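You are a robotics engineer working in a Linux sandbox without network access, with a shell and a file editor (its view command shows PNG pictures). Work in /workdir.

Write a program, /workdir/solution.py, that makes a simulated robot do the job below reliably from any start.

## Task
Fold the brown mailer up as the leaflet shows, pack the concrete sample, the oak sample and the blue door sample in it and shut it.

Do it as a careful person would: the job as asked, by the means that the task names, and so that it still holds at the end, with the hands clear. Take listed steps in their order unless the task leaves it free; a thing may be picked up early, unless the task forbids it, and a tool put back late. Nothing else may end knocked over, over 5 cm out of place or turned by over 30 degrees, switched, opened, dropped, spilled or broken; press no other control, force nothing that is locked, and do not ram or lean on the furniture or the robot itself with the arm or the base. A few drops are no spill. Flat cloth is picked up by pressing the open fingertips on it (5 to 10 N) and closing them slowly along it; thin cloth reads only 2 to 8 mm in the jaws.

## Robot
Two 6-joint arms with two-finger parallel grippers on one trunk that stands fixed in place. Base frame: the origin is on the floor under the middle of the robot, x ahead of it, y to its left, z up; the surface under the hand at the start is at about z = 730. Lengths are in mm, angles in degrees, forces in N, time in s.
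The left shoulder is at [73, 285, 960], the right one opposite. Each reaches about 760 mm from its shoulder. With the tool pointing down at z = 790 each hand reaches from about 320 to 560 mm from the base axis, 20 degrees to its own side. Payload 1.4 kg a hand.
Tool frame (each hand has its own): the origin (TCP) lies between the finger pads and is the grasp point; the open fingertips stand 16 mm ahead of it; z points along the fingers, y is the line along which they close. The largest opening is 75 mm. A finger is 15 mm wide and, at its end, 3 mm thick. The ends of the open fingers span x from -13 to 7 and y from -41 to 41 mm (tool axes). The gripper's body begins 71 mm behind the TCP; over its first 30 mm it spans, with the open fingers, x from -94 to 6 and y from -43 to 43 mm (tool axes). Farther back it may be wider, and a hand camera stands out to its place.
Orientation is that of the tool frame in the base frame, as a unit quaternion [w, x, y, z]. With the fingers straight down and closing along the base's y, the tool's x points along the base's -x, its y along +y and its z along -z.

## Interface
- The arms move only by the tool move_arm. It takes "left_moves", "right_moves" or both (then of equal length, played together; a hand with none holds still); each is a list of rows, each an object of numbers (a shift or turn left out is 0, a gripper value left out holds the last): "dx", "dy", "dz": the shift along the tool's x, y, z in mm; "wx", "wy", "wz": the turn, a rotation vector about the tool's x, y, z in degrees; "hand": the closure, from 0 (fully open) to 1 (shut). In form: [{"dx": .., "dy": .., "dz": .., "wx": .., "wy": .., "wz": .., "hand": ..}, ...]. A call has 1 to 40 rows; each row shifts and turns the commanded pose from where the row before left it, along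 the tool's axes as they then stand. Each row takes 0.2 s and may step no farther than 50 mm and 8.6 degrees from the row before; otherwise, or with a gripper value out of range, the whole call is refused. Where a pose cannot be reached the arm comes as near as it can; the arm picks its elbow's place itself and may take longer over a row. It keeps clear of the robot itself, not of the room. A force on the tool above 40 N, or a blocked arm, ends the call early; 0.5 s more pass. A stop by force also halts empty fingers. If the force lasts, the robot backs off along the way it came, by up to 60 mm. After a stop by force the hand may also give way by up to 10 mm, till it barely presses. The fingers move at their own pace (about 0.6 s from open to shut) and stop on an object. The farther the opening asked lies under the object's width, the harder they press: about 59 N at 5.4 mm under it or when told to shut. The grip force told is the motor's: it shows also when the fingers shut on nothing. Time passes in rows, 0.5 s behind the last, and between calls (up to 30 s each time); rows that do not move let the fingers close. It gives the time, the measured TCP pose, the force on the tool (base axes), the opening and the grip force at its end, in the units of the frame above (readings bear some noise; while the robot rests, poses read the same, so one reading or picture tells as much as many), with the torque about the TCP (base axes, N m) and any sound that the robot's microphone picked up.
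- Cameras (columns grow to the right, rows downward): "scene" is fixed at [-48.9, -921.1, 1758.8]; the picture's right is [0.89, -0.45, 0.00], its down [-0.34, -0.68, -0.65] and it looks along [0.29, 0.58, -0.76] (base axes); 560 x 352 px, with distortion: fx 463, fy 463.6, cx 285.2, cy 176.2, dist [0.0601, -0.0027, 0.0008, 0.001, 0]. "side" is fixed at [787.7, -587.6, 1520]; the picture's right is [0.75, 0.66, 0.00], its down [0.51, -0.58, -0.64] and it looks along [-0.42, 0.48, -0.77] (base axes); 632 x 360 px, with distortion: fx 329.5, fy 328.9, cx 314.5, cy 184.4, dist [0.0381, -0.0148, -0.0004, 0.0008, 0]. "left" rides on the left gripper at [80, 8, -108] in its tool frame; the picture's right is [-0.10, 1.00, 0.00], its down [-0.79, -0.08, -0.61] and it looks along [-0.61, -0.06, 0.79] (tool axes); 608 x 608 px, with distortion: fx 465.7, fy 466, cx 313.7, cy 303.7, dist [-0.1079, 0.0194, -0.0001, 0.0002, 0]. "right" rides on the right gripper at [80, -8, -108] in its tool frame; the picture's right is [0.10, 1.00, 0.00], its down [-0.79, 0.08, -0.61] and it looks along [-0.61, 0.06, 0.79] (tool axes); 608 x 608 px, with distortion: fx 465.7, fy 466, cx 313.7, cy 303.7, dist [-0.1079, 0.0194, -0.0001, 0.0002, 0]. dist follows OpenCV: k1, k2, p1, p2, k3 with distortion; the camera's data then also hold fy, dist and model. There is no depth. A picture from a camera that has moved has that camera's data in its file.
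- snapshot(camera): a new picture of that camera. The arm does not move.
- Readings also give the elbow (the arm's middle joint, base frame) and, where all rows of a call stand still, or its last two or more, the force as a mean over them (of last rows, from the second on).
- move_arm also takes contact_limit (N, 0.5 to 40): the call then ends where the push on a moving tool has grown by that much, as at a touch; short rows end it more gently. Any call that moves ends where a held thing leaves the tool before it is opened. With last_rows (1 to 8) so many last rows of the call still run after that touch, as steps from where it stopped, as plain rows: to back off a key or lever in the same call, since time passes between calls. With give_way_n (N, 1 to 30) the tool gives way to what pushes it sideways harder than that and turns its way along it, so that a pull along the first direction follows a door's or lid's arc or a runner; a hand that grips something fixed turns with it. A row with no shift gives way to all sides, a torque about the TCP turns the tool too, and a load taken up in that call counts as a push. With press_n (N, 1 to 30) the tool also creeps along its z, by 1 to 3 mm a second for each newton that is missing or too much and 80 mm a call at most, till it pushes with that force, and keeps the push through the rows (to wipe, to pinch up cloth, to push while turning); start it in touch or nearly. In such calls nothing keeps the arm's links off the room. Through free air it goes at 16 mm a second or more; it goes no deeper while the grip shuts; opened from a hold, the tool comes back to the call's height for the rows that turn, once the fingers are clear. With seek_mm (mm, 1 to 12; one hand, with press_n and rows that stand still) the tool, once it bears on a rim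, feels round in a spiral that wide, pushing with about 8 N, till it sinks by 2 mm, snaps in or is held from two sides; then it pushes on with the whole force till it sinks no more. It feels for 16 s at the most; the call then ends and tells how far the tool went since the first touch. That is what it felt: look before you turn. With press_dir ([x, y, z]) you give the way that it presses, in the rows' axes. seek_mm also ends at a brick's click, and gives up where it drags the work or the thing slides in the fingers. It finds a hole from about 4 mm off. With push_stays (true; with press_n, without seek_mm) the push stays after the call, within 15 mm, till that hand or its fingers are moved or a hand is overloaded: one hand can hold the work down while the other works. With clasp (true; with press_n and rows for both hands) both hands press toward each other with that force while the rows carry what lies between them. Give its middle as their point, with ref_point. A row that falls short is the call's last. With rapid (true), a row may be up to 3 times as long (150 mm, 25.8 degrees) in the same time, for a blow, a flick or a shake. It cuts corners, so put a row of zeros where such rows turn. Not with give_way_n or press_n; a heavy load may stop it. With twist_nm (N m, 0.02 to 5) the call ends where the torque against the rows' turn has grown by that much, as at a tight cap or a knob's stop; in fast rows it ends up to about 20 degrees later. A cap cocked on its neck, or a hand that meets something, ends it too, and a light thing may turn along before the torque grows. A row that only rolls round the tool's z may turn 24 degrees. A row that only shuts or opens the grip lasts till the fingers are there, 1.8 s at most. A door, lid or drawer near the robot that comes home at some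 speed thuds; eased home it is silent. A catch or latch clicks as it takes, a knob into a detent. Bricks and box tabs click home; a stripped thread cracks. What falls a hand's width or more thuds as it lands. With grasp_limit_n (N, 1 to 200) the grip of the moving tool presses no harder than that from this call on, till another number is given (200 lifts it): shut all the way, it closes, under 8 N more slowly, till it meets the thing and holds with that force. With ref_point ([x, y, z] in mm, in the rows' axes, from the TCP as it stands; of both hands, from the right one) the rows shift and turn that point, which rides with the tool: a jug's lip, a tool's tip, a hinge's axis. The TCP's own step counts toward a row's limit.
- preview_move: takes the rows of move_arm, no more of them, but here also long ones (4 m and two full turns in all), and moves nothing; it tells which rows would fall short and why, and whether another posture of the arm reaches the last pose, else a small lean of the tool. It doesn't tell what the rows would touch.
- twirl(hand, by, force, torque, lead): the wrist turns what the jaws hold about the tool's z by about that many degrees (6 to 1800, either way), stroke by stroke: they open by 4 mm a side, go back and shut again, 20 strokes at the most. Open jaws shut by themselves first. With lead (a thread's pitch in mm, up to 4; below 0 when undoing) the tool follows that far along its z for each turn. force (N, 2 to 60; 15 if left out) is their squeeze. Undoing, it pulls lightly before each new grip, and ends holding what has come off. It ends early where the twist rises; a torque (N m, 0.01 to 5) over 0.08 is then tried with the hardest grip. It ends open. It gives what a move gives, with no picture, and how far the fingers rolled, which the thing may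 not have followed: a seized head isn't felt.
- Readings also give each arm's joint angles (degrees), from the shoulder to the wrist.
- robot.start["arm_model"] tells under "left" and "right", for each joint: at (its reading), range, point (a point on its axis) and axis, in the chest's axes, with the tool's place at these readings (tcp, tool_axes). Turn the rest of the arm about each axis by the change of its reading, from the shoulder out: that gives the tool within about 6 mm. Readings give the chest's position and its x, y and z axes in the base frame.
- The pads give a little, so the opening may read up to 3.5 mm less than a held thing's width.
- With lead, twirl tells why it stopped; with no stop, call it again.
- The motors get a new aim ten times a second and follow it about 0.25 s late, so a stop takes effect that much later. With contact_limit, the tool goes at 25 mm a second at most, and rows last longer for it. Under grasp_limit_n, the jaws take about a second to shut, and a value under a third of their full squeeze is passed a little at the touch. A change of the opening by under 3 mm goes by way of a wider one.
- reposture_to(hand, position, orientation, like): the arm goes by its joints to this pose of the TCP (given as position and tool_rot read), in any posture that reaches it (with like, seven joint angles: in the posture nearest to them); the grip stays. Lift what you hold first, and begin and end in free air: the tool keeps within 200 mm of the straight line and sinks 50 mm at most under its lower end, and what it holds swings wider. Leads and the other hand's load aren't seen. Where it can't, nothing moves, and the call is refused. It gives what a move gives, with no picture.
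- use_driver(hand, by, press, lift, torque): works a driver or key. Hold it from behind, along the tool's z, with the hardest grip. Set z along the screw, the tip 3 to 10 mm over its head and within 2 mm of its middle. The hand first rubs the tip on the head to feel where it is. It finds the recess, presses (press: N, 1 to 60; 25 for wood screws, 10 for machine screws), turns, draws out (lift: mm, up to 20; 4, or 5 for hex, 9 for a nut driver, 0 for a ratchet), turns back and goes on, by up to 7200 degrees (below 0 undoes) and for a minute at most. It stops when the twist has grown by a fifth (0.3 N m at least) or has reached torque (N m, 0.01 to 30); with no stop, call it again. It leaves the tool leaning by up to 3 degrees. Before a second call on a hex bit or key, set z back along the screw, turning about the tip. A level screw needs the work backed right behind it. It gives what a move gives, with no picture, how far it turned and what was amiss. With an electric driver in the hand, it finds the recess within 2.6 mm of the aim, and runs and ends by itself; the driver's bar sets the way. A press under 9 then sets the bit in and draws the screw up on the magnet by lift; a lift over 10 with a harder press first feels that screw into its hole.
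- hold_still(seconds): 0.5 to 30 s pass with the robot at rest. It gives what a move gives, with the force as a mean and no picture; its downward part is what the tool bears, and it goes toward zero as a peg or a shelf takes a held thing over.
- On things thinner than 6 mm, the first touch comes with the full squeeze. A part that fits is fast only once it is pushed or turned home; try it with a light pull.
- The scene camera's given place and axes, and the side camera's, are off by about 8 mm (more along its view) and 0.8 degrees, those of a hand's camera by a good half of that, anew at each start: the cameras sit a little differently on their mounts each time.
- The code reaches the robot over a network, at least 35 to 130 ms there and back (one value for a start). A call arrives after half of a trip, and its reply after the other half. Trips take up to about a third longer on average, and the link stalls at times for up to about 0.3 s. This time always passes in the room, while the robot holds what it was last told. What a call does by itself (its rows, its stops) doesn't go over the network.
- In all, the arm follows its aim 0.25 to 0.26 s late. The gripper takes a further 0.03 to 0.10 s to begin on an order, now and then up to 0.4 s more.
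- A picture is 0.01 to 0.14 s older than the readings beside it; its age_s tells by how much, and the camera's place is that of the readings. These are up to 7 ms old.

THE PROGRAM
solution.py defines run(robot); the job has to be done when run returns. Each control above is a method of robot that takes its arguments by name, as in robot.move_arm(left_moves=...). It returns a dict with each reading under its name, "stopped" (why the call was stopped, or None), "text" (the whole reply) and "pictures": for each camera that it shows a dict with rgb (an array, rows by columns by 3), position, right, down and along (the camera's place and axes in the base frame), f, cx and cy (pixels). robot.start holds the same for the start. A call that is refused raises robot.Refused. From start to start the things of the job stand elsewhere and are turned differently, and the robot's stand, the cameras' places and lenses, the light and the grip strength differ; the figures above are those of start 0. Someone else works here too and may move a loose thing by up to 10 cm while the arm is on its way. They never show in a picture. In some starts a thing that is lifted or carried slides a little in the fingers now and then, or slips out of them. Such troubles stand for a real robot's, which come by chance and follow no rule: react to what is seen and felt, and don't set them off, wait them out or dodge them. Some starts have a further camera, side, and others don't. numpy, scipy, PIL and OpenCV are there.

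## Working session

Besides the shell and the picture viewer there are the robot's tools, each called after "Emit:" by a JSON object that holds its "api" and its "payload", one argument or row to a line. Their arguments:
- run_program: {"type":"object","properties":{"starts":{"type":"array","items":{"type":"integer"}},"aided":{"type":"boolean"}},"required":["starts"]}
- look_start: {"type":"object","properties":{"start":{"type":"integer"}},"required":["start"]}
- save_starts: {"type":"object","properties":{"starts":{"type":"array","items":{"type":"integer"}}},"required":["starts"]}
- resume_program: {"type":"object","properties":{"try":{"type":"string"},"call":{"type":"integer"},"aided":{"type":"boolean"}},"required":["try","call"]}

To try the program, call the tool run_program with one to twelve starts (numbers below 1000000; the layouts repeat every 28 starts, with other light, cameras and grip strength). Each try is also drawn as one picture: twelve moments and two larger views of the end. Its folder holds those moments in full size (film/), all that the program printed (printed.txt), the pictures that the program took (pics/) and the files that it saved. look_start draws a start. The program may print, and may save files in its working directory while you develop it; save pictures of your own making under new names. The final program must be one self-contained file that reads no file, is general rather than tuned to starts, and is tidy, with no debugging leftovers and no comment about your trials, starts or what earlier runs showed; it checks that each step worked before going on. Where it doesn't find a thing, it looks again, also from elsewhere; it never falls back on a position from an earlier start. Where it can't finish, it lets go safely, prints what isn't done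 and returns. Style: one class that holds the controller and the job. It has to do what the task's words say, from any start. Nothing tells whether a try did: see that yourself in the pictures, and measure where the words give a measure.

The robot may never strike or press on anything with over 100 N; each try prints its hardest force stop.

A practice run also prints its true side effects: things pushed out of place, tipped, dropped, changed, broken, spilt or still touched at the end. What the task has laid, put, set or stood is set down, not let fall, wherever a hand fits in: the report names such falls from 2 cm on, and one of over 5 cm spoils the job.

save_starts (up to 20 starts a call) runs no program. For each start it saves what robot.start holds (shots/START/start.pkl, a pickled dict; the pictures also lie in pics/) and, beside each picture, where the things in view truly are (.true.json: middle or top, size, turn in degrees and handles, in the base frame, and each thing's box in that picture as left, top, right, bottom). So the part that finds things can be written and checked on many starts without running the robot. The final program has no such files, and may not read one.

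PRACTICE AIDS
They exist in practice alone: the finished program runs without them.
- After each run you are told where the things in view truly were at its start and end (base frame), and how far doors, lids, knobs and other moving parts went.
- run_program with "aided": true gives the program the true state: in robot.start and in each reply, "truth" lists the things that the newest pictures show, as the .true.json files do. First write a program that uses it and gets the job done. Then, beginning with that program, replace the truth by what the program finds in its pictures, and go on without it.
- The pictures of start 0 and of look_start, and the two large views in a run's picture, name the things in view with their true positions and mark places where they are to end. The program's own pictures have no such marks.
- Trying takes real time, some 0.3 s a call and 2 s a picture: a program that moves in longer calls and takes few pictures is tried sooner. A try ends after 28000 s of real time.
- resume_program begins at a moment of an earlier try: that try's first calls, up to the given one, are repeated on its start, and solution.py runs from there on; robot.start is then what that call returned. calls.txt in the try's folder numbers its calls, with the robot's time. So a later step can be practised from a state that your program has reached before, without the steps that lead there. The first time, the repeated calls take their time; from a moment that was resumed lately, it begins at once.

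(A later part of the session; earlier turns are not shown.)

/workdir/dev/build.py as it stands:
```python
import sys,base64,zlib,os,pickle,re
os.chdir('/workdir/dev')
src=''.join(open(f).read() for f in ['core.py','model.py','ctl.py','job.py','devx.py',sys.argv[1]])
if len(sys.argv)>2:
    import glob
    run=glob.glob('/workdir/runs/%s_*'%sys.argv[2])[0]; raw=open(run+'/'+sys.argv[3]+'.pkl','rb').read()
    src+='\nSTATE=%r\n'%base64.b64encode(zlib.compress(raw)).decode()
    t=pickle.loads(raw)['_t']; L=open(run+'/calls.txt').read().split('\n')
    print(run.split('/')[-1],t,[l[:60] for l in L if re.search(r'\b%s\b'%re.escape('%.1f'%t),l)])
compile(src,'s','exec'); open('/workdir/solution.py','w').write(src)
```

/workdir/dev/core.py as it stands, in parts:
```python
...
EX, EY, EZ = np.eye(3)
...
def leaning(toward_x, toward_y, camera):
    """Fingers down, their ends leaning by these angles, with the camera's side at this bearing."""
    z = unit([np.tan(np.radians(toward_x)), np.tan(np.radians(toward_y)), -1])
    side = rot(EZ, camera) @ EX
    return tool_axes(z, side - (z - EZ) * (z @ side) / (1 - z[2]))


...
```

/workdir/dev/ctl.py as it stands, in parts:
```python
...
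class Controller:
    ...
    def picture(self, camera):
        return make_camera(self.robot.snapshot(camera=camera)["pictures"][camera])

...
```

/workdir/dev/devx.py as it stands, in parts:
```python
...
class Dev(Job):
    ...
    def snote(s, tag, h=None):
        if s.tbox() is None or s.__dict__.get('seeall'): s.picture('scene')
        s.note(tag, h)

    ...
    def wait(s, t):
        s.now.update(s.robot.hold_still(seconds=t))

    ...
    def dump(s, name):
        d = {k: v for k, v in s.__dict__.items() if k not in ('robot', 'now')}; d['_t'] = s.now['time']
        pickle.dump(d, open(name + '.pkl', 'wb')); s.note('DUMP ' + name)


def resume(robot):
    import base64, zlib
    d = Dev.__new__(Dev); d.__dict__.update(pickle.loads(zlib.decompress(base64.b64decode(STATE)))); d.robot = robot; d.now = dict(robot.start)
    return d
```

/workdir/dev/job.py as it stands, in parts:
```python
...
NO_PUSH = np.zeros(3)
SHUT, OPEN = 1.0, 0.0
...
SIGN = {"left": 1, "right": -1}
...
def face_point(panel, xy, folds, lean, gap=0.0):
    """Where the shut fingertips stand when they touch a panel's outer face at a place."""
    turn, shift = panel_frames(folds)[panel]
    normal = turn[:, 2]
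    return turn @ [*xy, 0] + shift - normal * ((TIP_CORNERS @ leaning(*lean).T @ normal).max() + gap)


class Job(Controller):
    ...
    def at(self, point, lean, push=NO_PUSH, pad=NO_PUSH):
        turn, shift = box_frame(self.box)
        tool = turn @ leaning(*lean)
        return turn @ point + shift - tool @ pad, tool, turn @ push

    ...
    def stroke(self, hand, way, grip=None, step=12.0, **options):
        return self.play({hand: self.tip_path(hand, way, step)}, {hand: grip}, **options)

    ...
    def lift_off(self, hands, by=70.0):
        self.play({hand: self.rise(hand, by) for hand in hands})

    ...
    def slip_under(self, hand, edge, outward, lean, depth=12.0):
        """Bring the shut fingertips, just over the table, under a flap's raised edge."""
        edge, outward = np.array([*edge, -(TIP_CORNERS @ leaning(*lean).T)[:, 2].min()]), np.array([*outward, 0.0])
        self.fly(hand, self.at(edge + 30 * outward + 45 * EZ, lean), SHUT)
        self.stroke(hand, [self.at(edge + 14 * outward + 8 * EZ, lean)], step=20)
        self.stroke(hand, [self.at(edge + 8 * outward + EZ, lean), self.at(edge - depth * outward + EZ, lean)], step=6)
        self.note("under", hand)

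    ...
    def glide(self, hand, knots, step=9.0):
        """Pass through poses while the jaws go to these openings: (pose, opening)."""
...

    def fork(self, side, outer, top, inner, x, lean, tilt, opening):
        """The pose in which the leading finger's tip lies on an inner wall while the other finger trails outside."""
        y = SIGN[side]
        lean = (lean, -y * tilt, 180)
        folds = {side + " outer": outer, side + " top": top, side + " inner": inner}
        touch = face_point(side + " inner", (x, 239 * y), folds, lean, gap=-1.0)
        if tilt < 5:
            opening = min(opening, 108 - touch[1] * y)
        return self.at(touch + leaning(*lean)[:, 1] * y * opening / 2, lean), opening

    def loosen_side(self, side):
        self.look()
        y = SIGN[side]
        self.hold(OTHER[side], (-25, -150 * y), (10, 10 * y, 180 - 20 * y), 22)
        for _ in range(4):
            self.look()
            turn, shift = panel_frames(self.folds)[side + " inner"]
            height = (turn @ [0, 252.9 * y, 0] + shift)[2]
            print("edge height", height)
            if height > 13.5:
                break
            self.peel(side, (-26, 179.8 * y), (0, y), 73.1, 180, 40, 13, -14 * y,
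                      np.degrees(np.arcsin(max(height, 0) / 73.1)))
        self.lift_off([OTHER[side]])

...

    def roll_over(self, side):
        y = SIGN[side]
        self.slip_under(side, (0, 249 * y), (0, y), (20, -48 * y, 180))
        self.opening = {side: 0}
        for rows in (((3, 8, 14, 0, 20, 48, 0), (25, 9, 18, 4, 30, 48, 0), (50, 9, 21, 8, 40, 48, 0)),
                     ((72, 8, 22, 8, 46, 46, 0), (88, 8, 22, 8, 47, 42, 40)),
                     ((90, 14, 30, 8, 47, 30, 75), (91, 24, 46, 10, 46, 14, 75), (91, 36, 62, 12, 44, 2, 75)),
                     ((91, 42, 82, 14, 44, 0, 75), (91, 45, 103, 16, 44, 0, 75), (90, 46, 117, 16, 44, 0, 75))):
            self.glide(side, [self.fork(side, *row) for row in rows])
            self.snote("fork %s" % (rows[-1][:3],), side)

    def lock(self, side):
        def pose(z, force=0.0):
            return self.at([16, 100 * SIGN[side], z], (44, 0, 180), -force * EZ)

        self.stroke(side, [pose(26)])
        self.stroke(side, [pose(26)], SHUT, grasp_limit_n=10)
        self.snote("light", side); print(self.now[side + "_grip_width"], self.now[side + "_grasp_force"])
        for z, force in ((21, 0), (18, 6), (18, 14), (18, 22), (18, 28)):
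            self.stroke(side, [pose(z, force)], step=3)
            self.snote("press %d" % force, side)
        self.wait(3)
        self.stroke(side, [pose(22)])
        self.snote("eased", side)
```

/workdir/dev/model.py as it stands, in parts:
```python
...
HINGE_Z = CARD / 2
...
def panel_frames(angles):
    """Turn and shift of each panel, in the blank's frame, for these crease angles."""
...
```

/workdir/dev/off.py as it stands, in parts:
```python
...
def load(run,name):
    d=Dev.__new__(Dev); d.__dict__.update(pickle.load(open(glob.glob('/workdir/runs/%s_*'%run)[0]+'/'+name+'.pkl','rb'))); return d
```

View /workdir/runs/045_start17/film.png

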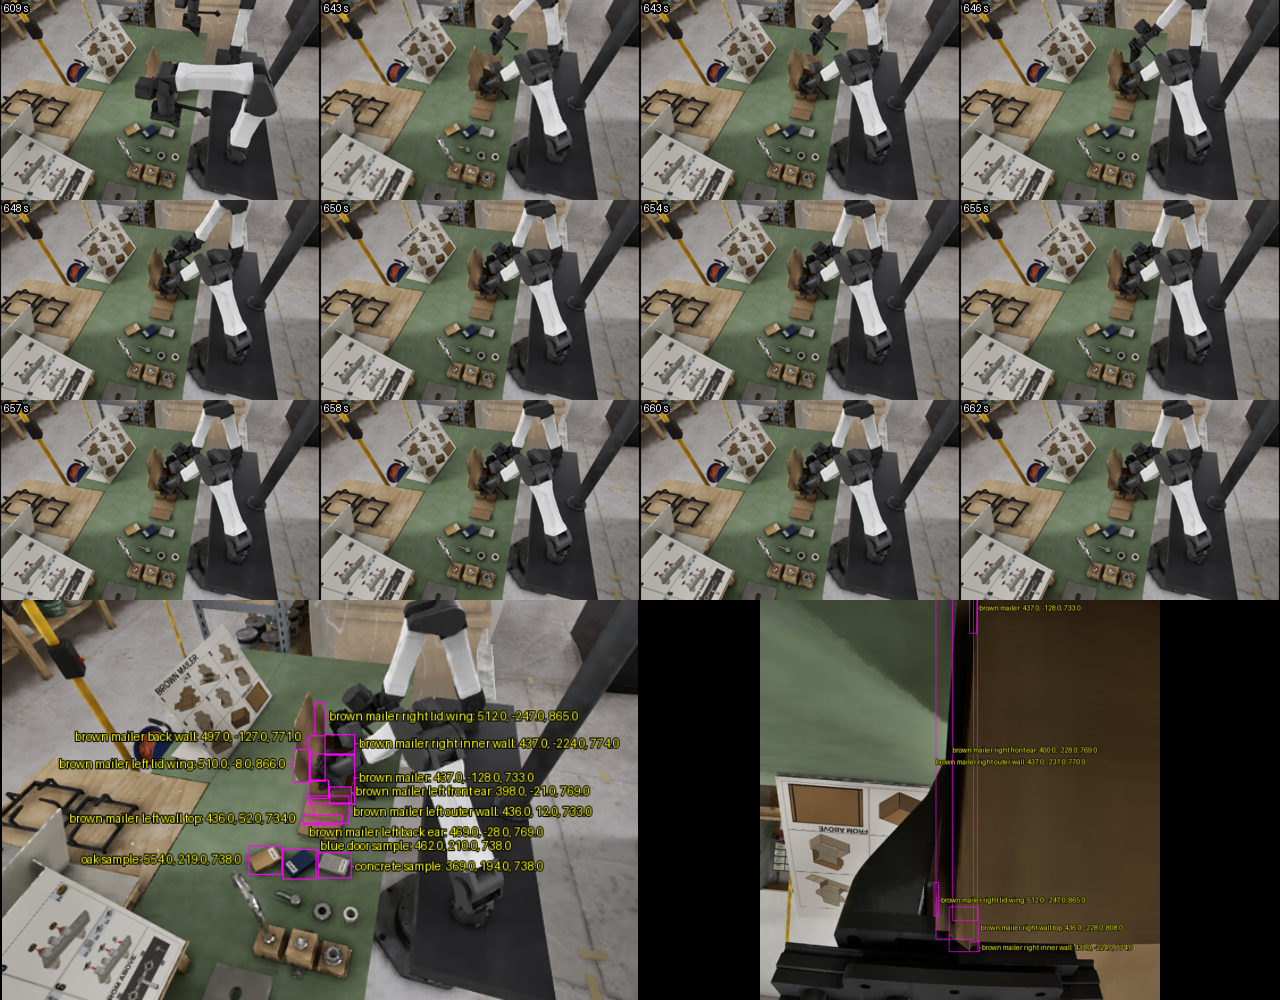

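```bash
cd /workdir/runs/045_start17; ls . film pics | head -80; tail -30 calls.txt | cut -c1-200; cat /workdir/dev/geo.py
```

```text
.:
calls.txt
film
film.png
forked.pkl
pics
printed.txt
solution.py

film:
00_609s.png
01_643s.png
02_643s.png
03_646s.png
04_648s.png
05_650s.png
06_654s.png
07_655s.png
08_657s.png
09_658s.png
10_660s.png
11_662s.png

pics:
382_scene.json
382_scene.png
384_scene.json
384_scene.png
386_scene.json
386_scene.png
388_scene.json
388_scene.png
392_scene.json
392_scene.png
394_scene.json
394_scene.png
396_scene.json
396_scene.png
398_scene.json
398_scene.png
400_scene.json
400_scene.png
315 628.8 s hold_still
316 628.9 s snapshot
317 630.5 s move_arm
318 630.6 s snapshot
319 631.8 s hold_still
320 635.9 s move_arm
321 637.1 s move_arm
322 639.0 s move_arm
323 643.0 s move_arm
324 643.1 s snapshot
325 645.6 s move_arm
326 645.7 s snapshot
327 648.0 s move_arm
328 648.0 s snapshot
329 650.3 s move_arm
330 650.4 s snapshot
331 651.5 s hold_still
332 652.3 s move_arm
333 653.7 s move_arm
334 653.8 s snapshot
335 655.4 s move_arm
336 655.5 s snapshot
337 657.0 s move_arm
338 657.1 s snapshot
339 658.1 s move_arm
340 658.2 s snapshot
341 659.8 s move_arm
342 659.9 s snapshot
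343 661.0 s move_arm
344 661.8 s reposture_to
import os
exec(open('/workdir/dev/core.py').read()); exec(open('/workdir/dev/model.py').read())
from scipy.ndimage import distance_transform_edt
np.set_printoptions(suppress=True,linewidth=220,precision=1)
G0=np.array([-140.,-110,-290]); RES=2.0; GN=(135,111,180)
def hand_occ(w):
    x,y,z=np.meshgrid(*[G0[i]+RES*np.arange(GN[i]) for i in range(3)],indexing='ij'); s=-z; ay=abs(y)
    back=np.interp(s,[0,5,56,58,77],[-3,-12,-50,-90,-94]); th=np.interp(s,[0,28,66,77],[3,6.3,22,24])
    o=(s>=0)&(s<=77)&(x<=6.5)&(x>=back)&(ay>=w/2-0.5)&(ay<=w/2+th)
    o|=(s>=77)&(s<=112)&(x<=6.5)&(x>=-94)&(ay<=np.where(s<87,50,45))
    o|=(s>=110)&(s<=290)&((x+44)**2+y**2<=np.where(s<200,30,42)**2)
    o|=(abs(s-132)<=7)&(x>-44)&(x<85)&(ay<=12)
    o|=((x-86)**2+(s-131)**2+np.maximum(ay-8,0)**2<=18**2)
    return o
_S={}
def hand_sdf(w):
    if w not in _S:
        f=f'/tmp/sdf{w}.npy'
        if not os.path.exists(f):
            o=hand_occ(w); np.save(f,((distance_transform_edt(~o)-distance_transform_edt(o)+np.where(o,.5,-.5))*RES).astype(np.float32))
        _S[w]=np.load(f)
    return _S[w]
def sdf(loc,w=0):
    S=hand_sdf(w); i=np.rint((loc-G0.astype(np.float32))/RES).astype(np.int32); j=np.clip(i,0,np.array(GN)-1)
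    return S[j[...,0],j[...,1],j[...,2]]+np.abs(i-j).max(-1)*RES
def hand_pts(w=0,n=500):
    S=hand_sdf(w); i=np.argwhere((S<0)&(S>-1.5)); P=G0+RES*i
    keep=[np.argmax(P[:,2])]; d=np.linalg.norm(P-P[keep[0]],axis=1)
    for _ in range(n): keep.append(np.argmax(d)); d=np.minimum(d,np.linalg.norm(P-P[keep[-1]],axis=1))
    return P[keep]
HP={}
def hp(w):
    if w not in HP: HP[w]=hand_pts(w)
    return HP[w]
def fast_ik(hand,tip,T):
    """tip (...,3), T (...,3,3) world -> q, margin (deg; reach counted as elbow margin)"""
    z,x=T[...,2],T[...,0]; W=tip-(166.3+16)*z-44*x-np.array([60,300 if hand=='left' else -300,960.])
    az=np.arctan2(W[...,1],W[...,0]); r=np.stack([np.cos(az),np.sin(az),0*az],-1); t=np.stack([-np.sin(az),np.cos(az),0*az],-1)
    yaw=np.arcsin(np.clip((z*t).sum(-1),-1,1)); psi=np.arctan2(-z[...,2],(z*r).sum(-1))
    x0=-np.sin(psi)[...,None]*r-np.cos(psi)[...,None]*EZ; roll=np.arctan2((cross(x0,x)*z).sum(-1),(x0*x).sum(-1))
    R=np.hypot(W[...,0],W[...,1])-20-74*np.cos(psi); H=W[...,2]+74*np.sin(psi); D=np.hypot(R,H); a,b=264.,252.24
    c=(a*a+b*b-D*D)/(2*a*b); inner=np.degrees(np.arccos(np.clip(c,-1,1))); q3=90+(103.76-inner)
    q2=np.degrees(np.arctan2(R,H)-np.arccos(np.clip((a*a+D*D-b*b)/(2*a*D),-1,1)))
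    q=np.stack([np.degrees(az),q2,q3,np.degrees(psi)-q2-q3+90,90+np.degrees(yaw),np.degrees(roll)],-1)
    m=np.minimum(q-[-148,-88,2,-88,2,-118],[148,118,175,88,178,118]-q)
    m[...,2]=np.minimum(m[...,2],(a+b-D)*0.8)
    return q,m.min(-1)
def tools(hx,hy,phi):
    z=np.stack([np.tan(np.radians(hx)),np.tan(np.radians(hy)),-np.ones_like(hx,float)],-1); z=z/np.linalg.norm(z,axis=-1,keepdims=True)
    v=np.stack([np.cos(np.radians(phi)),np.sin(np.radians(phi)),0*phi],-1)
    x=v-(z-EZ)*((z*v).sum(-1)/(1-z[...,2]))[...,None]
    return np.stack([x,cross(z,x),z],-1)
def sample_panel(o,step=7):
    P=[]
    for a,b in zip(o,np.roll(o,-1,0)): P+=list(a+(b-a)*np.linspace(0,1,int(np.linalg.norm(b-a)/4)+2)[:-1,None])
    lo,hi=o.min(0),o.max(0)
    for x in np.arange(lo[0]+step/2,hi[0],step):
        for y in np.arange(lo[1]+step/2,hi[1],step):
            if cv2.pointPolygonTest(o.astype(np.float32),(float(x),float(y)),True)>2: P.append([x,y])
    return np.c_[P,np.full(len(P),1.5)]
PP={k:sample_panel(p['outline'],9) for k,p in PANELS.items()}
VARY=[]
def card_pts(ang):
    P,N=card_pts1(ang)
    for ch,names in VARY+ang.get('vary',[]):
        p,n=card_pts1({**ang,**ch}); k=np.isin(n,names); P,N=np.vstack([P,p[k]]),np.r_[N,n[k]]
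    return P,N
def card_pts1(ang):
    F=panel_frames(ang); return np.vstack([PP[k]@F[k][0].T+F[k][1] for k in PP]),np.concatenate([[k]*len(PP[k]) for k in PP])
TIPS=np.array([[x,y*sg,z] for x,y,z in ((6.5,2.5,0),(-3,2.5,0),(-12,3.5,-5)) for sg in (1,-1)])
STEEP=[0.08]
def touch(panel,xy,ang,T,gap=0,face=-1):
    """tip centre so that the shut tip touches the panel's outer (face -1) side"""
    R,t=panel_frames(ang)[panel]; n=-face*R[:,2]; c=R@np.array([*xy,0 if face<0 else 3])+t
    o=np.einsum('...ij,kj->...ki',T,TIPS); p=c-n*((o@n).max(-1)+gap)[...,None]
    return p+np.where(T[...,2]@n<STEEP[0],5000.,0)[...,None] if T.ndim>2 else p
def clearance(tip,T,pts,w=0,smin=14):
    """worst shortfall against the wanted clearance; tip (N,3), T (N,3,3)"""
    out=np.empty(len(tip)); arg=np.empty(len(tip),int); near=np.linalg.norm(pts-tip.mean(0),axis=1)<300; idx=np.nonzero(near)[0]; P=pts[near].astype(np.float32)
    if not len(P): return np.full(len(tip),99.),np.zeros(len(tip),int)
    for k in range(0,len(tip),300):
        loc=np.matmul(P[None]-tip[k:k+300,None].astype(np.float32),T[k:k+300].astype(np.float32))
        d=sdf(loc,w)-1.5; s=np.linalg.norm(loc,axis=-1); d=np.where(s<smin,50,d-np.clip(0.08*(s-25),-1,7))
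        out[k:k+300]=d.min(1); arg[k:k+300]=idx[d.argmin(1)]
    return out,arg
def table_gap(tip,T,w=0):
    H=hp(w); H=H[H[:,2]<-25]; return (tip[:,None,2]+T[:,2]@H.T-np.clip(0.12*(-H[:,2]-20),0,12)).min(1)
def world(pose,tip,T):
    R,t=box_frame(pose); return tip@R.T+t,R@T
def beam_gap(tipw,Tw,w=0):
    H=hp(w); P=tipw[:,None]+np.einsum('nij,kj->nki',Tw,H)
    d=np.stack([P[...,0]-163,np.maximum(803-P[...,2],P[...,2]-867)],-1); return (np.linalg.norm(np.maximum(d,0),axis=-1)+np.minimum(d.max(-1),0)).min(1)-10
def plan(hand,poses,knots,other=None,grid=None,smooth=0.06,w=0,want=None,verbose=True):
    """knots: (tipfun(T), angles); DP over tool orientations"""
    hx,hy,ph=[a.ravel().astype(float) for a in np.meshgrid(*(grid or (np.arange(-50,51,10),np.arange(-50,51,10),np.arange(0,360,15))),indexing='ij')]
    T=tools(hx,hy,ph); C=[];info=[];I=[]
    for k,(f,ang,*rest) in enumerate(knots):
        tip=f(T)+np.zeros((len(T),3)); m=np.min([fast_ik(hand,*world(p,tip,T))[1] for p in poses],0); tg=table_gap(tip,T,w)
        i=np.nonzero((m>3)&(tg>-3))[0]; i=i[beam_gap(*world(poses[0],tip[i],T[i]),w)>0] if len(i) else i
        if not len(i): print('knot',k,'no pose',m.max()); return
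        pts,names=card_pts(ang)
        if rest and rest[0]: keep=~np.isin(names,rest[0]); pts,names=pts[keep],names[keep]
        cl,arg=clearance(tip[i],T[i],pts,w); oc=np.full(len(i),99.) if other is None else clearance(tip[i],T[i],other,w)[0]-20
        cost=np.maximum(3-cl,0)**2*.3+np.maximum(-cl,0)*4+np.maximum(-oc,0)*2+np.maximum(14-m[i],0)**2*.1+np.maximum(2-tg[i],0)**2+0.001*(hx[i]**2+hy[i]**2)
        b=np.argsort(cost)[:900]; I.append(i[b]); C.append(cost[b]); info.append((tip[i][b],m[i][b],cl[b],names[arg[b]],tg[i][b],oc[b],fast_ik(hand,*world(poses[0],tip[i][b],T[i][b]))[0]))
    acc=C[0]; back=[]
    for k in range(1,len(knots)):
        tr=T[I[k]].reshape(-1,9)@T[I[k-1]].reshape(-1,9).T; d=np.degrees(np.arccos(np.clip((tr-1)/2,-1,1)))
        d=d+1000*(abs(info[k][6][:,5,None]-info[k-1][6][None,:,5])>120)
        tot=acc[None]+smooth*d+smooth*0.05*d*d; back.append(tot.argmin(1)); acc=tot.min(1)+C[k]
    j=[acc.argmin()]
    for b in back[::-1]: j.append(b[j[-1]])
    j=j[::-1]
    if verbose:
        for k,a in enumerate(j):
            n=I[k][a]; t,m,cl,nm,tg,oc,q=[v[a] for v in info[k]]; print(k,t,(int(hx[n]),int(hy[n]),int(ph[n])),'m%.0f cl%.0f %s tg%.0f oc%.0f'%(m,cl,nm,tg,oc),np.round(q))
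    print('cost %.1f'%acc.min()); return [(hx[I[k][a]],hy[I[k][a]],ph[I[k][a]]) for k,a in enumerate(j)]
def holder(tip,o,w=0):
    return hp(w)@tools(*map(np.array,o)).T+tip
def K(panel,xy,skip=None,face=-1,**a):
    a={k.replace('_',' ').replace('L','left').replace('R','right'):v for k,v in a.items()}
    return (lambda T:touch(panel,xy,a,T,face=face),a,skip)
def A(**a): return {k.replace('_',' ').replace('L','left').replace('R','right'):v for k,v in a.items()}
def arm_pts(hand,pose,tip,T):
    """forearm surface points in the box frame"""
    tw,Tw=world(pose,tip,T); q=np.radians(fast_ik(hand,tw,Tw)[0]); base=np.array([60,300 if hand=='left' else -300,960.]); r=np.array([np.cos(q[0]),np.sin(q[0]),0])
    el=base+20*r+264*(np.sin(q[1])*r+np.cos(q[1])*EZ); W=tw-182.3*Tw[:,2]-44*Tw[:,0]; psi=q[3]+q[1]+q[2]-np.pi/2
    w4=W-74*(np.cos(psi)*r-np.sin(psi)*EZ); R,t=box_frame(pose)
    C=np.vstack([el+(w4-el)*np.linspace(0,1,10)[:,None],w4+(W-w4)*np.linspace(0,1,4)[:,None]]); return (C-t)@R
def chk(hand,poses,tip,o,ang,w=0,other=None,skip=None,tag=''):
    T=tools(*map(np.array,map(float,o))); tip=np.array(tip(T) if callable(tip) else tip,float)
    ik=[fast_ik(hand,*world(p,tip,T)) for p in poses]; pts,names=card_pts(ang)
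    if skip: keep=~np.isin(names,skip); pts,names=pts[keep],names[keep]
    cl,arg=clearance(tip[None],T[None],pts,w); oc=99 if other is None else clearance(tip[None],T[None],other,w)[0][0]
    ac=min(np.linalg.norm(arm_pts(hand,p,tip,T)[:,None]-pts,axis=2).min()-42 for p in poses)
    print(tag,hand[0],tip,o,'m',np.round([m for q,m in ik]),'cl%.0f %s tg%.0f oc%.0f arm%.0f beam%.0f'%(cl[0],names[arg[0]],table_gap(tip[None],T[None],w)[0],oc,ac,beam_gap(*world(poses[0],tip[None],T[None]),w)[0]),np.round(ik[0][0]))
    return hp(w)@T.T+tip
def static(hand,poses,tip,states,other=None,w=0,n=6,skip=('floor',),grid=None,extra=None):
    hx,hy,ph=[a.ravel().astype(float) for a in np.meshgrid(*(grid or (np.arange(-50,51,10),np.arange(-50,51,10),np.arange(0,360,15))),indexing='ij')]
    T=tools(hx,hy,ph); tp=(tip(T) if callable(tip) else np.array(tip,float))+np.zeros((len(T),3)); m=np.min([fast_ik(hand,*world(p,tp,T))[1] for p in poses],0); tg=table_gap(tp,T,w)
    i=np.nonzero((m>3)&(tg>-3))[0]; i=i[np.min([beam_gap(*world(p,tp[i],T[i]),w) for p in poses],0)>0] if len(i) else i
    if not len(i): print('none',m.max()); return
    pts=np.vstack([p[~np.isin(nm,skip)] for p,nm in map(card_pts,states)]); pts=np.unique(np.round(pts/3),axis=0)*3
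    cl=clearance(tp[i],T[i],pts,w)[0]; oc=np.full(len(i),99.) if other is None else clearance(tp[i],T[i],other,w)[0]
    cost=np.maximum(8-cl,0)**2*.3+np.maximum(-cl,0)*4+np.maximum(30-oc,0)**2*.1+np.maximum(16-m[i],0)**2*.1+np.maximum(2-tg[i],0)**2+0.001*(hx[i]**2+hy[i]**2)
    for k in np.argsort(cost)[:n]: j=i[k]; print('  ',tp[j],(int(hx[j]),int(hy[j]),int(ph[j])),'m%.0f cl%.0f tg%.0f oc%.0f c%.1f'%(m[j],cl[k],tg[j],oc[k],cost[k]))
def peel_cloud(hand,P,hinge,outward,length,camera,ang,top=38,sideways=0,skip=None):
    out=[]; o=np.array([*outward,0.])
    for a in (0,top):
        rad=o*np.cos(np.radians(a))+EZ*np.sin(np.radians(a)); lean=(*(-10*o+sideways*cross(EZ,o))[:2],camera); T=leaning(*lean)
        tip=np.array([*hinge,2.])+length*rad-T@np.array([2,37.5*np.sign(T[:,1]@o),0])
        c=chk(hand,P,tip,tuple(np.round(lean)),ang,w=75,skip=skip); piv=tip-185*T[:,2]
        out+=[c,(c-piv)@rot(unit(cross(T[:,2],-o)),12).T+piv-10*rad]
    return np.vstack(out)
def free_set(f,ang,skip=None,w=0,need=0,grid=None):
    hx,hy,ph=[a.ravel().astype(float) for a in np.meshgrid(*(grid or (np.arange(-50,51,10),np.arange(-50,51,10),np.arange(0,360,15))),indexing='ij')]
    T=tools(hx,hy,ph); tip=f(T)+np.zeros((len(T),3)); i=np.nonzero((abs(tip).max(1)<2000)&(table_gap(tip,T,w)>0))[0]
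    pts,names=card_pts(ang)
    if skip: pts=pts[~np.isin(names,skip)]
    i=i[clearance(tip[i],T[i],pts,w)[0]>=need]; return tip[i],T[i]
def margin(hand,pose,S,w=0):
    if not len(S[0]): return -99
    tw,Tw=world(pose,*S); m=fast_ik(hand,tw,Tw)[1]; i=np.argsort(-m)[:40]
    return np.minimum(m[i],beam_gap(tw[i],Tw[i],w)).max()
def pose_map(hand,sets,xs=(360,400,440,480),ys=(-160,-100,-40),ths=(-60,-45,-30,-15,0,15,30,45),w=0):
    M=np.array([[[min(margin(hand,(x,y,t),S,w) for S in sets) for t in ths] for x in xs] for y in ys]); return M
def show(M,xs=(360,400,440,480)):
    for j,x in enumerate(xs): print(x,' | '.join(' '.join('%3.0f'%max(v,-9) for v in M[i,j]) for i in range(len(M))))
```

```bash
cd /workdir/dev; python - <<'E'
s=open('job.py').read()
a=s.index('    def fork('); b=s.index('    def loosen_side')
s=s[:a]+'''    def fork(self, side, outer, top, inner, reach, force, x, lean, tilt, opening):
        """The pose in which the leading finger's tip lies on an inner wall while the other finger trails outside."""
        y = SIGN[side]
        lean = (lean, -y * tilt, 180)
        folds = {side + " outer": outer, side + " top": top, side + " inner": inner}
        touch = face_point(side + " inner", (x, (183.3 + reach) * y), folds, lean, gap=-1.0)
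        if tilt < 5:
            opening = min(opening, 110 - touch[1] * y)
        push = force * panel_frames(folds)[side + " inner"][0][:, 2]
        return self.at(touch + leaning(*lean)[:, 1] * y * opening / 2, lean, push), opening

'''+s[b:]
a=s.index('    def roll_over(')
s=s[:a]+'''    def roll_over(self, side):
        y = SIGN[side]
        self.slip_under(side, (0, 249 * y), (0, y), (20, -48 * y, 180))
        self.opening = {side: 0}
        for rows in (((3, 8, 14, 56, 0, 0, 20, 48, 0), (25, 9, 18, 56, 0, 4, 30, 48, 0), (50, 9, 20, 48, 1, 8, 38, 48, 0)),
                     ((72, 8, 18, 32, 2, 8, 42, 46, 0), (88, 8, 18, 20, 3, 8, 42, 42, 0)),
                     ((90, 25, 22, 18, 7, 8, 42, 32, 0),), ((90, 45, 25, 18, 9, 8, 42, 20, 26),),
                     ((90, 68, 28, 18, 10, 8, 40, 6, 38),), ((90, 88, 32, 18, 10, 8, 40, 0, 38),),
                     ((90, 90, 50, 26, 7, 8, 40, 0, 38),), ((90, 90, 68, 40, 3, 10, 40, 0, 38),)):
            self.glide(side, [self.fork(side, *row) for row in rows], 6)
            self.snote("fork %s" % (rows[-1][:3],), side)

    def lock(self, side):
        def pose(z, force=0.0):
            return self.at([12, 100 * SIGN[side], z], (40, 0, 180), -force * EZ)

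        self.glide(side, [(pose(34), 18)])
        self.snote("18", side)
        self.stroke(side, [pose(34)], SHUT)
        self.snote("shut", side); print(self.now[side + "_grip_width"], self.now[side + "_grasp_force"])
        self.stroke(side, [pose(34, 15)])
        self.snote("pressed", side)
        self.wait(3)
        self.stroke(side, [pose(34)])
'''
open('job.py','w').write(s)
E
cat > x.py <<'E'


def run(robot):
    d = resume(robot); d.seeall = True
    d.roll_over('right'); d.wait(.5); d.dump('forked')
    d.lock('right')
    d.stroke('right', [d.at([12, -100, 34], (40, 0, 180))] * 3, 0.5); d.wait(1); d.snote('open', 'right')
    d.lift_off(['right'], 90); d.snote('off', 'right'); d.picture('right'); d.wait(.5); d.dump('right')
E
python build.py x.py 044 gripped
```

```text
044_start17 631.8 ['319 631.8 s hold_still']
```

Emit:
{"api": "resume_program", "payload": {
  "try": "044_start17",
  "call": 319,
  "aided": true
}}

```text
start 17: the program ran to its end; ended at 672 s after 35 calls; force stops 0; side effects: sample mailer left back ear is still touched; picture: runs/046_start17/film.png
truly, at the start (base frame, mm): brown mailer middle [497.0, -192.0, 731.0], turned 170.0 degrees; concrete sample middle [383.0, 34.0, 738.0], turned -111.0 degrees; brown mailer inside top [496.0, -196.0, 733.0], turned 170.0 degrees; oak sample middle [540.0, 173.0, 738.0], turned -31.0 degrees; blue door sample middle [514.0, 70.0, 738.0], turned 167.0 degrees; soap pump middle [390.0, 425.0, 778.0], turned -90.0 degrees; swivel spout middle [509.0, 387.0, 842.0], turned 50.0 degrees; soap pump flange middle [320.0, 425.0, 760.0], turned -90.0 degrees; spout bush middle [300.0, 325.0, 747.0], turned -90.0 degrees; spout trim ring middle [370.0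, 325.0, 736.0], turned -90.0 degrees; soap nozzle middle [461.0, 311.0, 742.0], turned 80.0 degrees; brown mailer right inner wall middle [281.0, -154.0, 731.0], turned to 0.0 degrees (shut 90.0, open 0.0); brown mailer right wall top middle [320.0, -161.0, 731.0], turned to 0.0 degrees (shut 90.0, open 0.0); brown mailer right outer wall middle [359.0, -168.0, 731.0], turned to 0.0 degrees (shut 90.0, open 0.0); brown mailer right front ear middle [388.0, -75.0, 731.0], turned to -0.0 degrees (shut 90.0, open 0.0); brown mailer right back ear middle [355.0, -265.0, 731.0], turned to 0.0 degrees (shut 90.0, open 0.0)
truly, at the end (base frame, mm): brown mailer middle [431.0, -129.0, 732.0], turned -90.0 degrees; concrete sample middle [369.0, 194.0, 738.0], turned -97.0 degrees; brown mailer inside top [435.0, -129.0, 733.0], turned -90.0 degrees; oak sample middle [554.0, 219.0, 738.0], turned -45.0 degrees; blue door sample middle [462.0, 210.0, 738.0], turned 143.0 degrees; brown mailer left back ear middle [464.0, -29.0, 766.0], turned to 90.9 degrees (shut 90.0, open 0.0); brown mailer left front ear middle [393.0, -22.0, 769.0], turned to 75.8 degrees (shut 90.0, open 0.0); brown mailer left outer wall middle [431.0, 11.0, 732.0], turned to 0.3 degrees (shut 90.0, open 0.0); brown mailer right inner wall middle [431.0, -246.0, 811.0], turned to 72.0 degrees (shut 90.0, open 0.0); brown mailer right front ear middle [394.0, -229.0, 769.0], turned to 88.7 degrees (shut 90.0, open 0.0); brown mailer right wall top middle [431.0, -278.0, 792.0], turned to 31.6 degrees (shut 90.0, open 0.0); brown mailer left wall top middle [431.0, 51.0, 732.0], turned to 0.9 degrees (shut 90.0, open 0.0); brown mailer left lid wing middle [507.0, -9.0, 862.0], turned to 0.1 degrees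 (shut 90.0, open 0.0); brown mailer right outer wall middle [431.0, -255.0, 760.0], turned to 51.4 degrees (shut 90.0, open 0.0); brown mailer back wall middle [491.0, -129.0, 768.0], turned to 91.6 degrees (shut 90.0, open 0.0); brown mailer right back ear middle [464.0, -229.0, 766.0], turned to 90.0 degrees (shut 90.0, open 0.0)
truly, parts that move: brown mailer right inner wall turns from 90 (shut) to 0 (open) degrees: 0 at the start, 0 to 126.9 on the way, 72 at the end; brown mailer right wall top turns from 90 (shut) to 0 (open) degrees: 0 at the start, 0 to 57.9 on the way, 31.6 at the end; brown mailer right outer wall turns from 90 (shut) to 0 (open) degrees: 0 at the start, 0 to 90.5 on the way, 51.4 at the end; brown mailer right front ear turns from 90 (shut) to 0 (open) degrees: -0 at the start, -0 to 96.5 on the way, 88.7 at the end; brown mailer right back ear turns from 90 (shut) to 0 (open) degrees: 0 at the start, 0 to 95.6 on the way, 90 at the end; brown mailer left back ear turns from 90 (shut) to 0 (open) degrees: 90.9 at the start, 90.5 to 90.9 on the way, 90.9 at the end; brown mailer left front ear turns from 90 (shut) to 0 (open) degrees: 75.8 at the start, 75.8 to 75.8 on the way, 75.8 at the end; brown mailer left outer wall turns from 90 (shut) to 0 (open) degrees: 0.3 at the start, 0.3 to 0.3 on the way, 0.3 at the end
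route right 0 0
under t639 r(0 -245 4) e(0 -8 -0) F(2 -6 -0) lid=0 tuck=0 Ri=11 
fork (50, 9, 20) t644 r(8 -169 111) e(-0 -3 1) F(0 -2 -1) Ri=20 Li=0 front=0 Rt=9 Ro=48 Rfe=96 
fork (88, 8, 18) t648 r(5 -101 105) e(-3 0 3) F(0 -1 1) Ri=16 Rt=5 Ro=88 back=0 Rbe=93 
fork (90, 25, 22) t649 r(4 -88 98) e(-4 3 1) F(3 -2 3) Ri=28 Rt=21 Ro=90 Rw=-2 
fork (90, 45, 25) t650 r(4 -92 85) e(-6 4 -1) F(2 -1 4) Ri=42 Rt=36 Rw=-3 
fork (90, 68, 28) t651 r(3 -97 77) e(-6 1 -1) F(-4 -1 14) Rt=40 Ri=62 Rbe=94 Rw=0 
fork (90, 88, 32) t652 r(3 -100 68) e(-5 -6 -3) F(0 4 6) Rt=41 Ri=93 
fork (90, 90, 50) t654 r(4 -104 57) e(-4 -11 -1) F(-1 1 3) Rt=43 Ri=112 Rfe=93 Rbe=96 
fork (90, 90, 68) t655 r(8 -101 41) e(-1 -7 2) F(-2 1 2) Rt=41 Ri=121 Rfe=91 Rbe=93 back=91 
DUMP forked t656 Ri=121 Ro=90 Lbe=91 Rt=41 Rfe=91 Rbe=93 Lfe=76 back=91 
18 t658 r(11 -98 37) e(-1 2 3) F(1 1 0) Ri=127 Rt=40 Rfe=90 Rbe=91 
shut t659 r(12 -101 36) e(-0 -1 2) F(-2 2 -0) Ri=125 Rt=54 Rbe=90 
8.3 57.1
pressed t660 r(8 -102 33) e(-4 -2 -1) F(-4 1 22) Ri=122 Rt=57 
open t669 r(13 -101 36) e(1 -1 2) F(-1 0 1) Ri=113 Lbe=90 Rt=49 
off t671 r(-45 -105 103) e(1 -5 1) F(-3 -1 0) Ro=51 Ri=72 Lbe=91 Rt=32 Rfe=89 back=92 
DUMP right t672 Lbe=91 Lfe=76 Ri=72 Rfe=89 Rt=32 Ro=51 back=92 Rbe=90
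```

```bash
cd /workdir/runs; for r in 040* 041* 042* 043* 044*; do echo == $r; grep -E "fork|squeez|lock|shut|open|off|press|Rt=" $r/printed.txt | tail -22 | cut -c1-170; done
```

```text
== 040_start17
off t567 r(2 -233 64) e(-0 -2 -1) F(-0 2 -1) box(4 8 3) tilt0 Ri=4 
off t578 r(3 -232 61) e(1 -1 -0) F(-3 1 -0) box(2 3 2) tilt0 Ri=7 back=64 
off t589 r(1 -234 60) e(-1 -2 -1) F(1 -0 -1) Ri=9 back=61 
off t599 r(1 -234 62) e(-1 -2 0) F(-2 1 -0) Ri=10 
fork (50, 9, 21, 48, 0) t610 r(-10 -175 115) e(-2 -7 -2) F(2 -2 -1) Ri=19 Ro=47 Rbe=93 
fork (88, 8, 22, 42, 40) t612 r(-8 -101 120) e(-1 -4 1) F(3 -2 0) Ri=16 Ro=89 
fork (90, 14, 30, 30, 75) t614 r(-7 -101 108) e(-0 -3 3) F(2 -1 1) Ri=24 Ro=91 
fork (91, 26, 44, 14, 75) t615 r(-7 -87 95) e(-0 -4 2) F(2 -1 1) Ri=31 Rbe=94 
    d.roll_up('right'); d.roll_over('right'); d.wait(.5); d.dump('forked')
    self.glide(side, [self.fork(side, *row) for row in rows])
== 041_start17
arc t547 r(-19 -203 33) e(-2 0 0) F(-2 -10 6) Ri=27 Rt=14 
off t550 r(-18 -233 67) e(0 -3 -0) F(-0 1 -0) Ri=9 Rt=0 
arc t557 r(-17 -204 29) e(-0 0 -0) F(1 -12 7) Ri=30 Rt=11 
off t561 r(-17 -235 64) e(0 -3 1) F(2 -0 -2) Ri=11 Rt=0 
off t578 l(-15 232 63) e(3 1 -3) F(-0 -1 -1) Lfe=94 Lbe=97 front=82 
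off t589 l(-15 232 64) e(4 1 -2) F(-0 -0 -2) Lfe=94 Lbe=97 front=82 
off t599 l(-15 230 65) e(4 -1 -2) F(0 -1 -3) Lfe=94 Lbe=97 front=81 
off t610 l(-13 233 64) e(5 2 -2) F(0 0 -1) Lfe=94 Lbe=97 front=81 
fork (50, 9, 21) t639 r(-28 -173 117) e(0 -7 -1) F(1 -1 0) box(-3 -1 -1) tilt2 Lbe=93 Ri=21 Lfe=98 front=0 Rt=8 Ro=44 Rfe=96 
fork (88, 8, 22) t641 r(-27 -101 121) e(0 -4 2) F(1 -1 2) box(-3 -1 -1) tilt2 Ri=18 Rt=6 back=0 Ro=89 Rbe=93 
fork (90, 14, 30) t642 r(-24 -103 111) e(1 -3 3) F(1 -0 2) box(-3 -1 -1) tilt2 Ri=28 Rt=14 Ro=90 
fork (91, 26, 44) t644 r(-27 -89 97) e(0 -5 2) F(-2 -2 2) box(-3 -1 -1) tilt2 Ri=32 Rt=40 
fork (91, 40, 58) t645 r(-27 -77 79) e(3 -2 4) F(-2 -2 1) box(-3 -1 -1) tilt2 Rt=69 Ri=30 front=82 
fork (91, 52, 72) t646 r(-21 -78 55) e(3 1 4) F(-0 -0 3) box(-3 -1 -1) tilt2 Rt=73 Ri=50 Rfe=92 Ro=89 
fork (91, 64, 86) t648 r(-13 -86 34) e(3 0 4) F(0 1 3) box(-1 -1 -1) tilt1 Lbe=92 Ri=75 Rfe=89 Rt=71 Ro=88 Lfe=97 Rbe=92 
fork (90, 76, 94) t649 r(-8 -95 26) e(2 0 4) F(1 2 3) box(-1 -0 0) tilt1 Ri=96 Ro=89 Rt=68 Lfe=96 Rbe=90 Lo=0 
DUMP forked t651 box(-1 -0 0) tilt1 Ri=97 Ro=89 Lbe=92 Rfe=89 Rt=68 Rbe=90 Lfe=96 front=82 
shut t656 r(-9 -102 26) e(1 -2 2) F(-1 3 -3) box(-1 -1 -1) tilt1 Ri=111 Ro=90 Rfe=90 Rt=69 Lfe=97 front=0 back=86 
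open t659 r(-9 -102 26) e(1 -2 2) F(-0 1 0) box(-2 -1 -1) tilt1 Ro=89 Ri=103 Rfe=89 Rt=63 Rbe=0 front=82 
off t660 r(-59 -103 99) e(1 -3 1) F(2 -1 -1) box(-2 -1 -1) tilt1 Ro=53 Ri=65 Rfe=88 Rt=39 Lo=2 Rbe=90 
== 042_start17
arc t558 r(-19 -203 31) e(-2 -0 -1) F(-1 -11 7) Ri=26 Rt=14 
off t562 r(-17 -235 68) e(1 -5 1) F(-0 0 -2) Ri=9 Rt=0 
arc t569 r(-18 -205 28) e(-1 -0 -2) F(1 -10 7) Ri=28 Rt=11 
off t572 r(-18 -234 63) e(0 -3 0) F(-1 0 -2) Ri=11 Rt=0 
off t590 l(-14 233 63) e(4 2 -3) F(1 -1 -1) Li=9 Lt=0 front=85 
off t600 l(-14 232 61) e(3 1 -2) F(-0 -0 -2) Li=11 Lt=0 
fork (50, 9, 21) t629 r(-29 -174 116) e(-1 -8 -1) F(2 -4 -1) box(0 2 0) tilt0 Lbe=92 Ri=20 Li=0 front=0 Rt=9 Ro=46 Rfe=96 
fork (88, 8, 22) t632 r(-18 -130 109) e(9 -33 -10) F(-2 -19 5) box(-1 40 -6) tilt0 Lbe=104 Rt=8 Ro=54 Rfe=0 front=85 
fork (90, 14, 30) t633 r(-17 -139 102) e(8 -39 -6) F(-2 -18 7) box(0 51 -6) tilt0 Lbe=108 Ri=22 Rt=11 Ro=52 Lo=2 
fork (91, 26, 44) t634 r(-32 -128 90) e(-4 -44 -5) F(-2 -14 4) box(-3 63 -10) tilt0 Lbe=113 Ri=42 Rt=28 Ro=34 Rw=2 
fork (91, 55, 43) t636 r(-39 -101 74) e(-10 -27 1) F(-10 -10 17) box(-13 47 -13) tilt0 Lbe=112 Ri=28 Rt=94 Lo=0 back=91 Rw=0 Ro=35 front=0 Rfe=97 Rbe=100 
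    d.roll_over('right'); d.wait(.5); d.dump('forked')
    self.glide(side, [self.fork(side, *row) for row in rows])
== 043_start17
    d.roll_over('right'); d.wait(.5); d.dump('forked')
== 044_start17
fork (50, 9, 21) t643 r(-23 -172 116) e(1 -6 -1) F(-1 0 -1) Ri=20 Li=0 front=0 Rt=9 Ro=47 Rfe=96 
fork (88, 8, 22) t646 r(-23 -100 122) e(-0 -3 3) F(2 -1 -2) Rt=8 Ro=88 
fork (90, 14, 30) t647 r(-22 -101 110) e(0 -2 3) F(2 -2 2) Ri=27 Rt=13 Ro=90 back=0 Rw=-2 Rbe=93 
fork (91, 26, 44) t648 r(-23 -88 98) e(1 -4 4) F(2 -1 0) Ri=53 Rt=16 Rw=0 back=92 
fork (91, 55, 43) t650 r(-24 -78 77) e(1 -4 4) F(-1 -2 3) Ri=83 Rt=15 back=0 front=85 
fork (91, 78, 46) t651 r(-20 -78 51) e(0 -0 4) F(-1 -1 2) Ri=107 Ro=91 Rbe=102 
fork (91, 85, 65) t652 r(-13 -86 31) e(1 1 3) F(-2 1 3) Ri=128 Rfe=93 Rt=16 Ro=90 Rbe=97 
fork (90, 85, 85) t654 r(-11 -94 24) e(-1 2 3) F(-2 2 7) Rfe=90 Ri=132 Rt=31 Rbe=90 
DUMP forked t655 Rfe=90 Lbe=91 Ri=131 Ro=90 Rt=32 Rbe=90 Lfe=76 front=85 
sh t657 r(-10 -101 23) e(-0 -1 1) F(-0 1 -0) Ri=124 Rt=56 front=0 back=91 
shut t660 r(-10 -101 23) e(-0 -1 1) F(0 2 0) Ri=123 Rt=57 
open t664 r(-11 -102 23) e(-1 -2 1) F(0 0 0) Ri=117 Rt=50 
off t665 r(-52 -104 103) e(1 -4 2) F(2 1 -1) Rfe=89 Ro=51 Ri=74 Rt=29 back=92 
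```

```bash
cd /workdir/runs/046_start17; ls pics | tail -30; python -c "
import json
print(json.load(open('/workdir/shots/17/pics/000_scene.true.json')))" | cut -c1-3000
```

```text
382_scene.json
382_scene.png
384_scene.json
384_scene.png
386_scene.json
386_scene.png
388_scene.json
388_scene.png
390_scene.json
390_scene.png
392_scene.json
392_scene.png
394_scene.json
394_scene.png
396_scene.json
396_scene.png
399_scene.json
399_scene.png
401_scene.json
401_scene.png
403_scene.json
403_scene.png
408_scene.json
408_scene.png
410_scene.json
410_scene.png
411_right.json
411_right.png
{'time_s': 0.0, 'things': [{'name': 'brown mailer', 'centre': [497.0, -192.0, 731.0], 'size': [206.0, 123.0, 3.0], 'yaw': 170.0, 'tilt': 0, 'foot_top_z': [730.0, 733.0], 'box': [251, 124, 313, 159]}, {'name': 'concrete sample', 'centre': [383.0, 34.0, 738.0], 'size': [48.0, 75.0, 16.0], 'yaw': -111.0, 'tilt': 0, 'foot_top_z': [730.0, 746.0], 'box': [286, 180, 312, 200]}, {'name': 'brown mailer inside', 'top': [496.0, -196.0, 733.0], 'size': [162.0, 96.0], 'yaw': 170.0}, {'name': 'oak sample', 'centre': [540.0, 173.0, 738.0], 'size': [48.0, 75.0, 16.0], 'yaw': -31.0, 'tilt': 0, 'foot_top_z': [730.0, 746.0], 'box': [227, 204, 255, 225]}, {'name': 'blue door sample', 'centre': [514.0, 70.0, 738.0], 'size': [48.0, 75.0, 16.0], 'yaw': 167.0, 'tilt': 0, 'foot_top_z': [730.0, 746.0], 'box': [247, 181, 270, 204]}, {'name': 'soap pump', 'centre': [390.0, 425.0, 778.0], 'size': [25.0, 25.0, 79.0], 'yaw': -90.0, 'tilt': 0, 'foot_top_z': [738.0, 817.0]}, {'name': 'swivel spout', 'centre': [509.0, 387.0, 842.0], 'size': [25.0, 134.0, 216.0], 'yaw': 50.0, 'tilt': 2, 'foot_top_z': [731.0, 952.0]}, {'name': 'soap pump flange', 'centre': [320.0, 425.0, 760.0], 'size': [40.0, 40.0, 44.0], 'yaw': -90.0, 'tilt':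 0, 'foot_top_z': [738.0, 782.0], 'box': [284, 308, 300, 322]}, {'name': 'spout bush', 'centre': [300.0, 325.0, 747.0], 'size': [34.0, 34.0, 35.0], 'yaw': -90.0, 'tilt': 0, 'foot_top_z': [730.0, 765.0], 'box': [301, 270, 313, 285]}, {'name': 'spout trim ring', 'centre': [370.0, 325.0, 736.0], 'size': [42.0, 42.0, 13.0], 'yaw': -90.0, 'tilt': 0, 'foot_top_z': [730.0, 743.0], 'box': [274, 266, 289, 283]}, {'name': 'soap nozzle', 'centre': [461.0, 311.0, 742.0], 'size': [25.0, 68.0, 24.0], 'yaw': 80.0, 'tilt': 0, 'foot_top_z': [730.0, 754.0]}, {'name': 'brown mailer right inner wall', 'centre': [281.0, -154.0, 731.0], 'handles': [[253.0, -150.0, 731.0]], 'moves': 'turns', 'axis': [0.17, 0.99, 0.0], 'pivot': [316.0, -161.0, 731.0], 'now': 0.0, 'shut_open': [90.0, 0.0], 'box': [322, 143, 350, 170]}, {'name': 'brown mailer right wall top', 'centre': [320.0, -161.0, 731.0], 'moves': 'turns', 'axis': [0.17, 0.99, 0.0], 'pivot': [323.0, -162.0, 731.0], 'now': 0.0, 'shut_open': [90.0, 0.0], 'box': [321, 142, 332, 164]}, {'name': 'brown mailer right outer wall', 'centre': [359.0, -168.0, 731.0], 'moves': 'turns', 'axis': [0.17, 0.99, 0.0], 'pivot': [395.0, -174.0, 731.0], 'now': 0.0, 'shut_open': [90.0, 0.0], 'box': [302, 137, 331, 165]}, {'name': 'brown mailer right front ear', 'centre': [388.0, -75.0, 731.0], 'handles': [[366.0, -75.0, 731.0]], 'moves': 'turns', 'axis': [0.17, 0.99, 0.0], 'pivot': [415.0, -77.0, 731.0], 'now': -0.0, 'shut_open': [90.0, 0.0], 'box': [293, 160, 314, 175]}, {'name': 'brown mailer right back ear', 'centre': [355.0, -265.0, 731.0], 'handles': [[334.0, -258.0, 731.0]], 'moves': 'turns', 'axis': [0.17, 0.99, 0.0], 'pivot': [382.0, -272.0, 731.0], 'now': 0.0, 'shut_open': [90.0, 0.0], 'box': [313, 126, 331, 140]}]}
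```

```bash
cd /workdir/dev; cat > x.py <<'E'


def run(robot):
    d = resume(robot); d.seeall = True
    def pose(angle, back=0.0, push=NO_PUSH):
        turn, shift = panel_frames({"back": angle, 'left back ear': 90})['left back ear']
        lean = (angle - 42, 0, 180)
        return d.at(turn @ [101, 133, HINGE_Z] + shift - back * leaning(*lean)[:, 2], lean, push)
    d.stroke('left', [pose(86.5, push=-22 * EZ)]); d.snote('back', 'left')
    d.roll_over('right'); d.wait(.5); d.dump('forked')
    d.lock('right')
    d.stroke('right', [d.at([12, -100, 34], (40, 0, 180))] * 3, 0.5); d.wait(1); d.snote('open', 'right')
    d.lift_off(['right'], 90); d.snote('off', 'right'); d.picture('right'); d.wait(.5); d.dump('right')
E
python build.py x.py 044 gripped
```

```text
044_start17 631.8 ['319 631.8 s hold_still']
```

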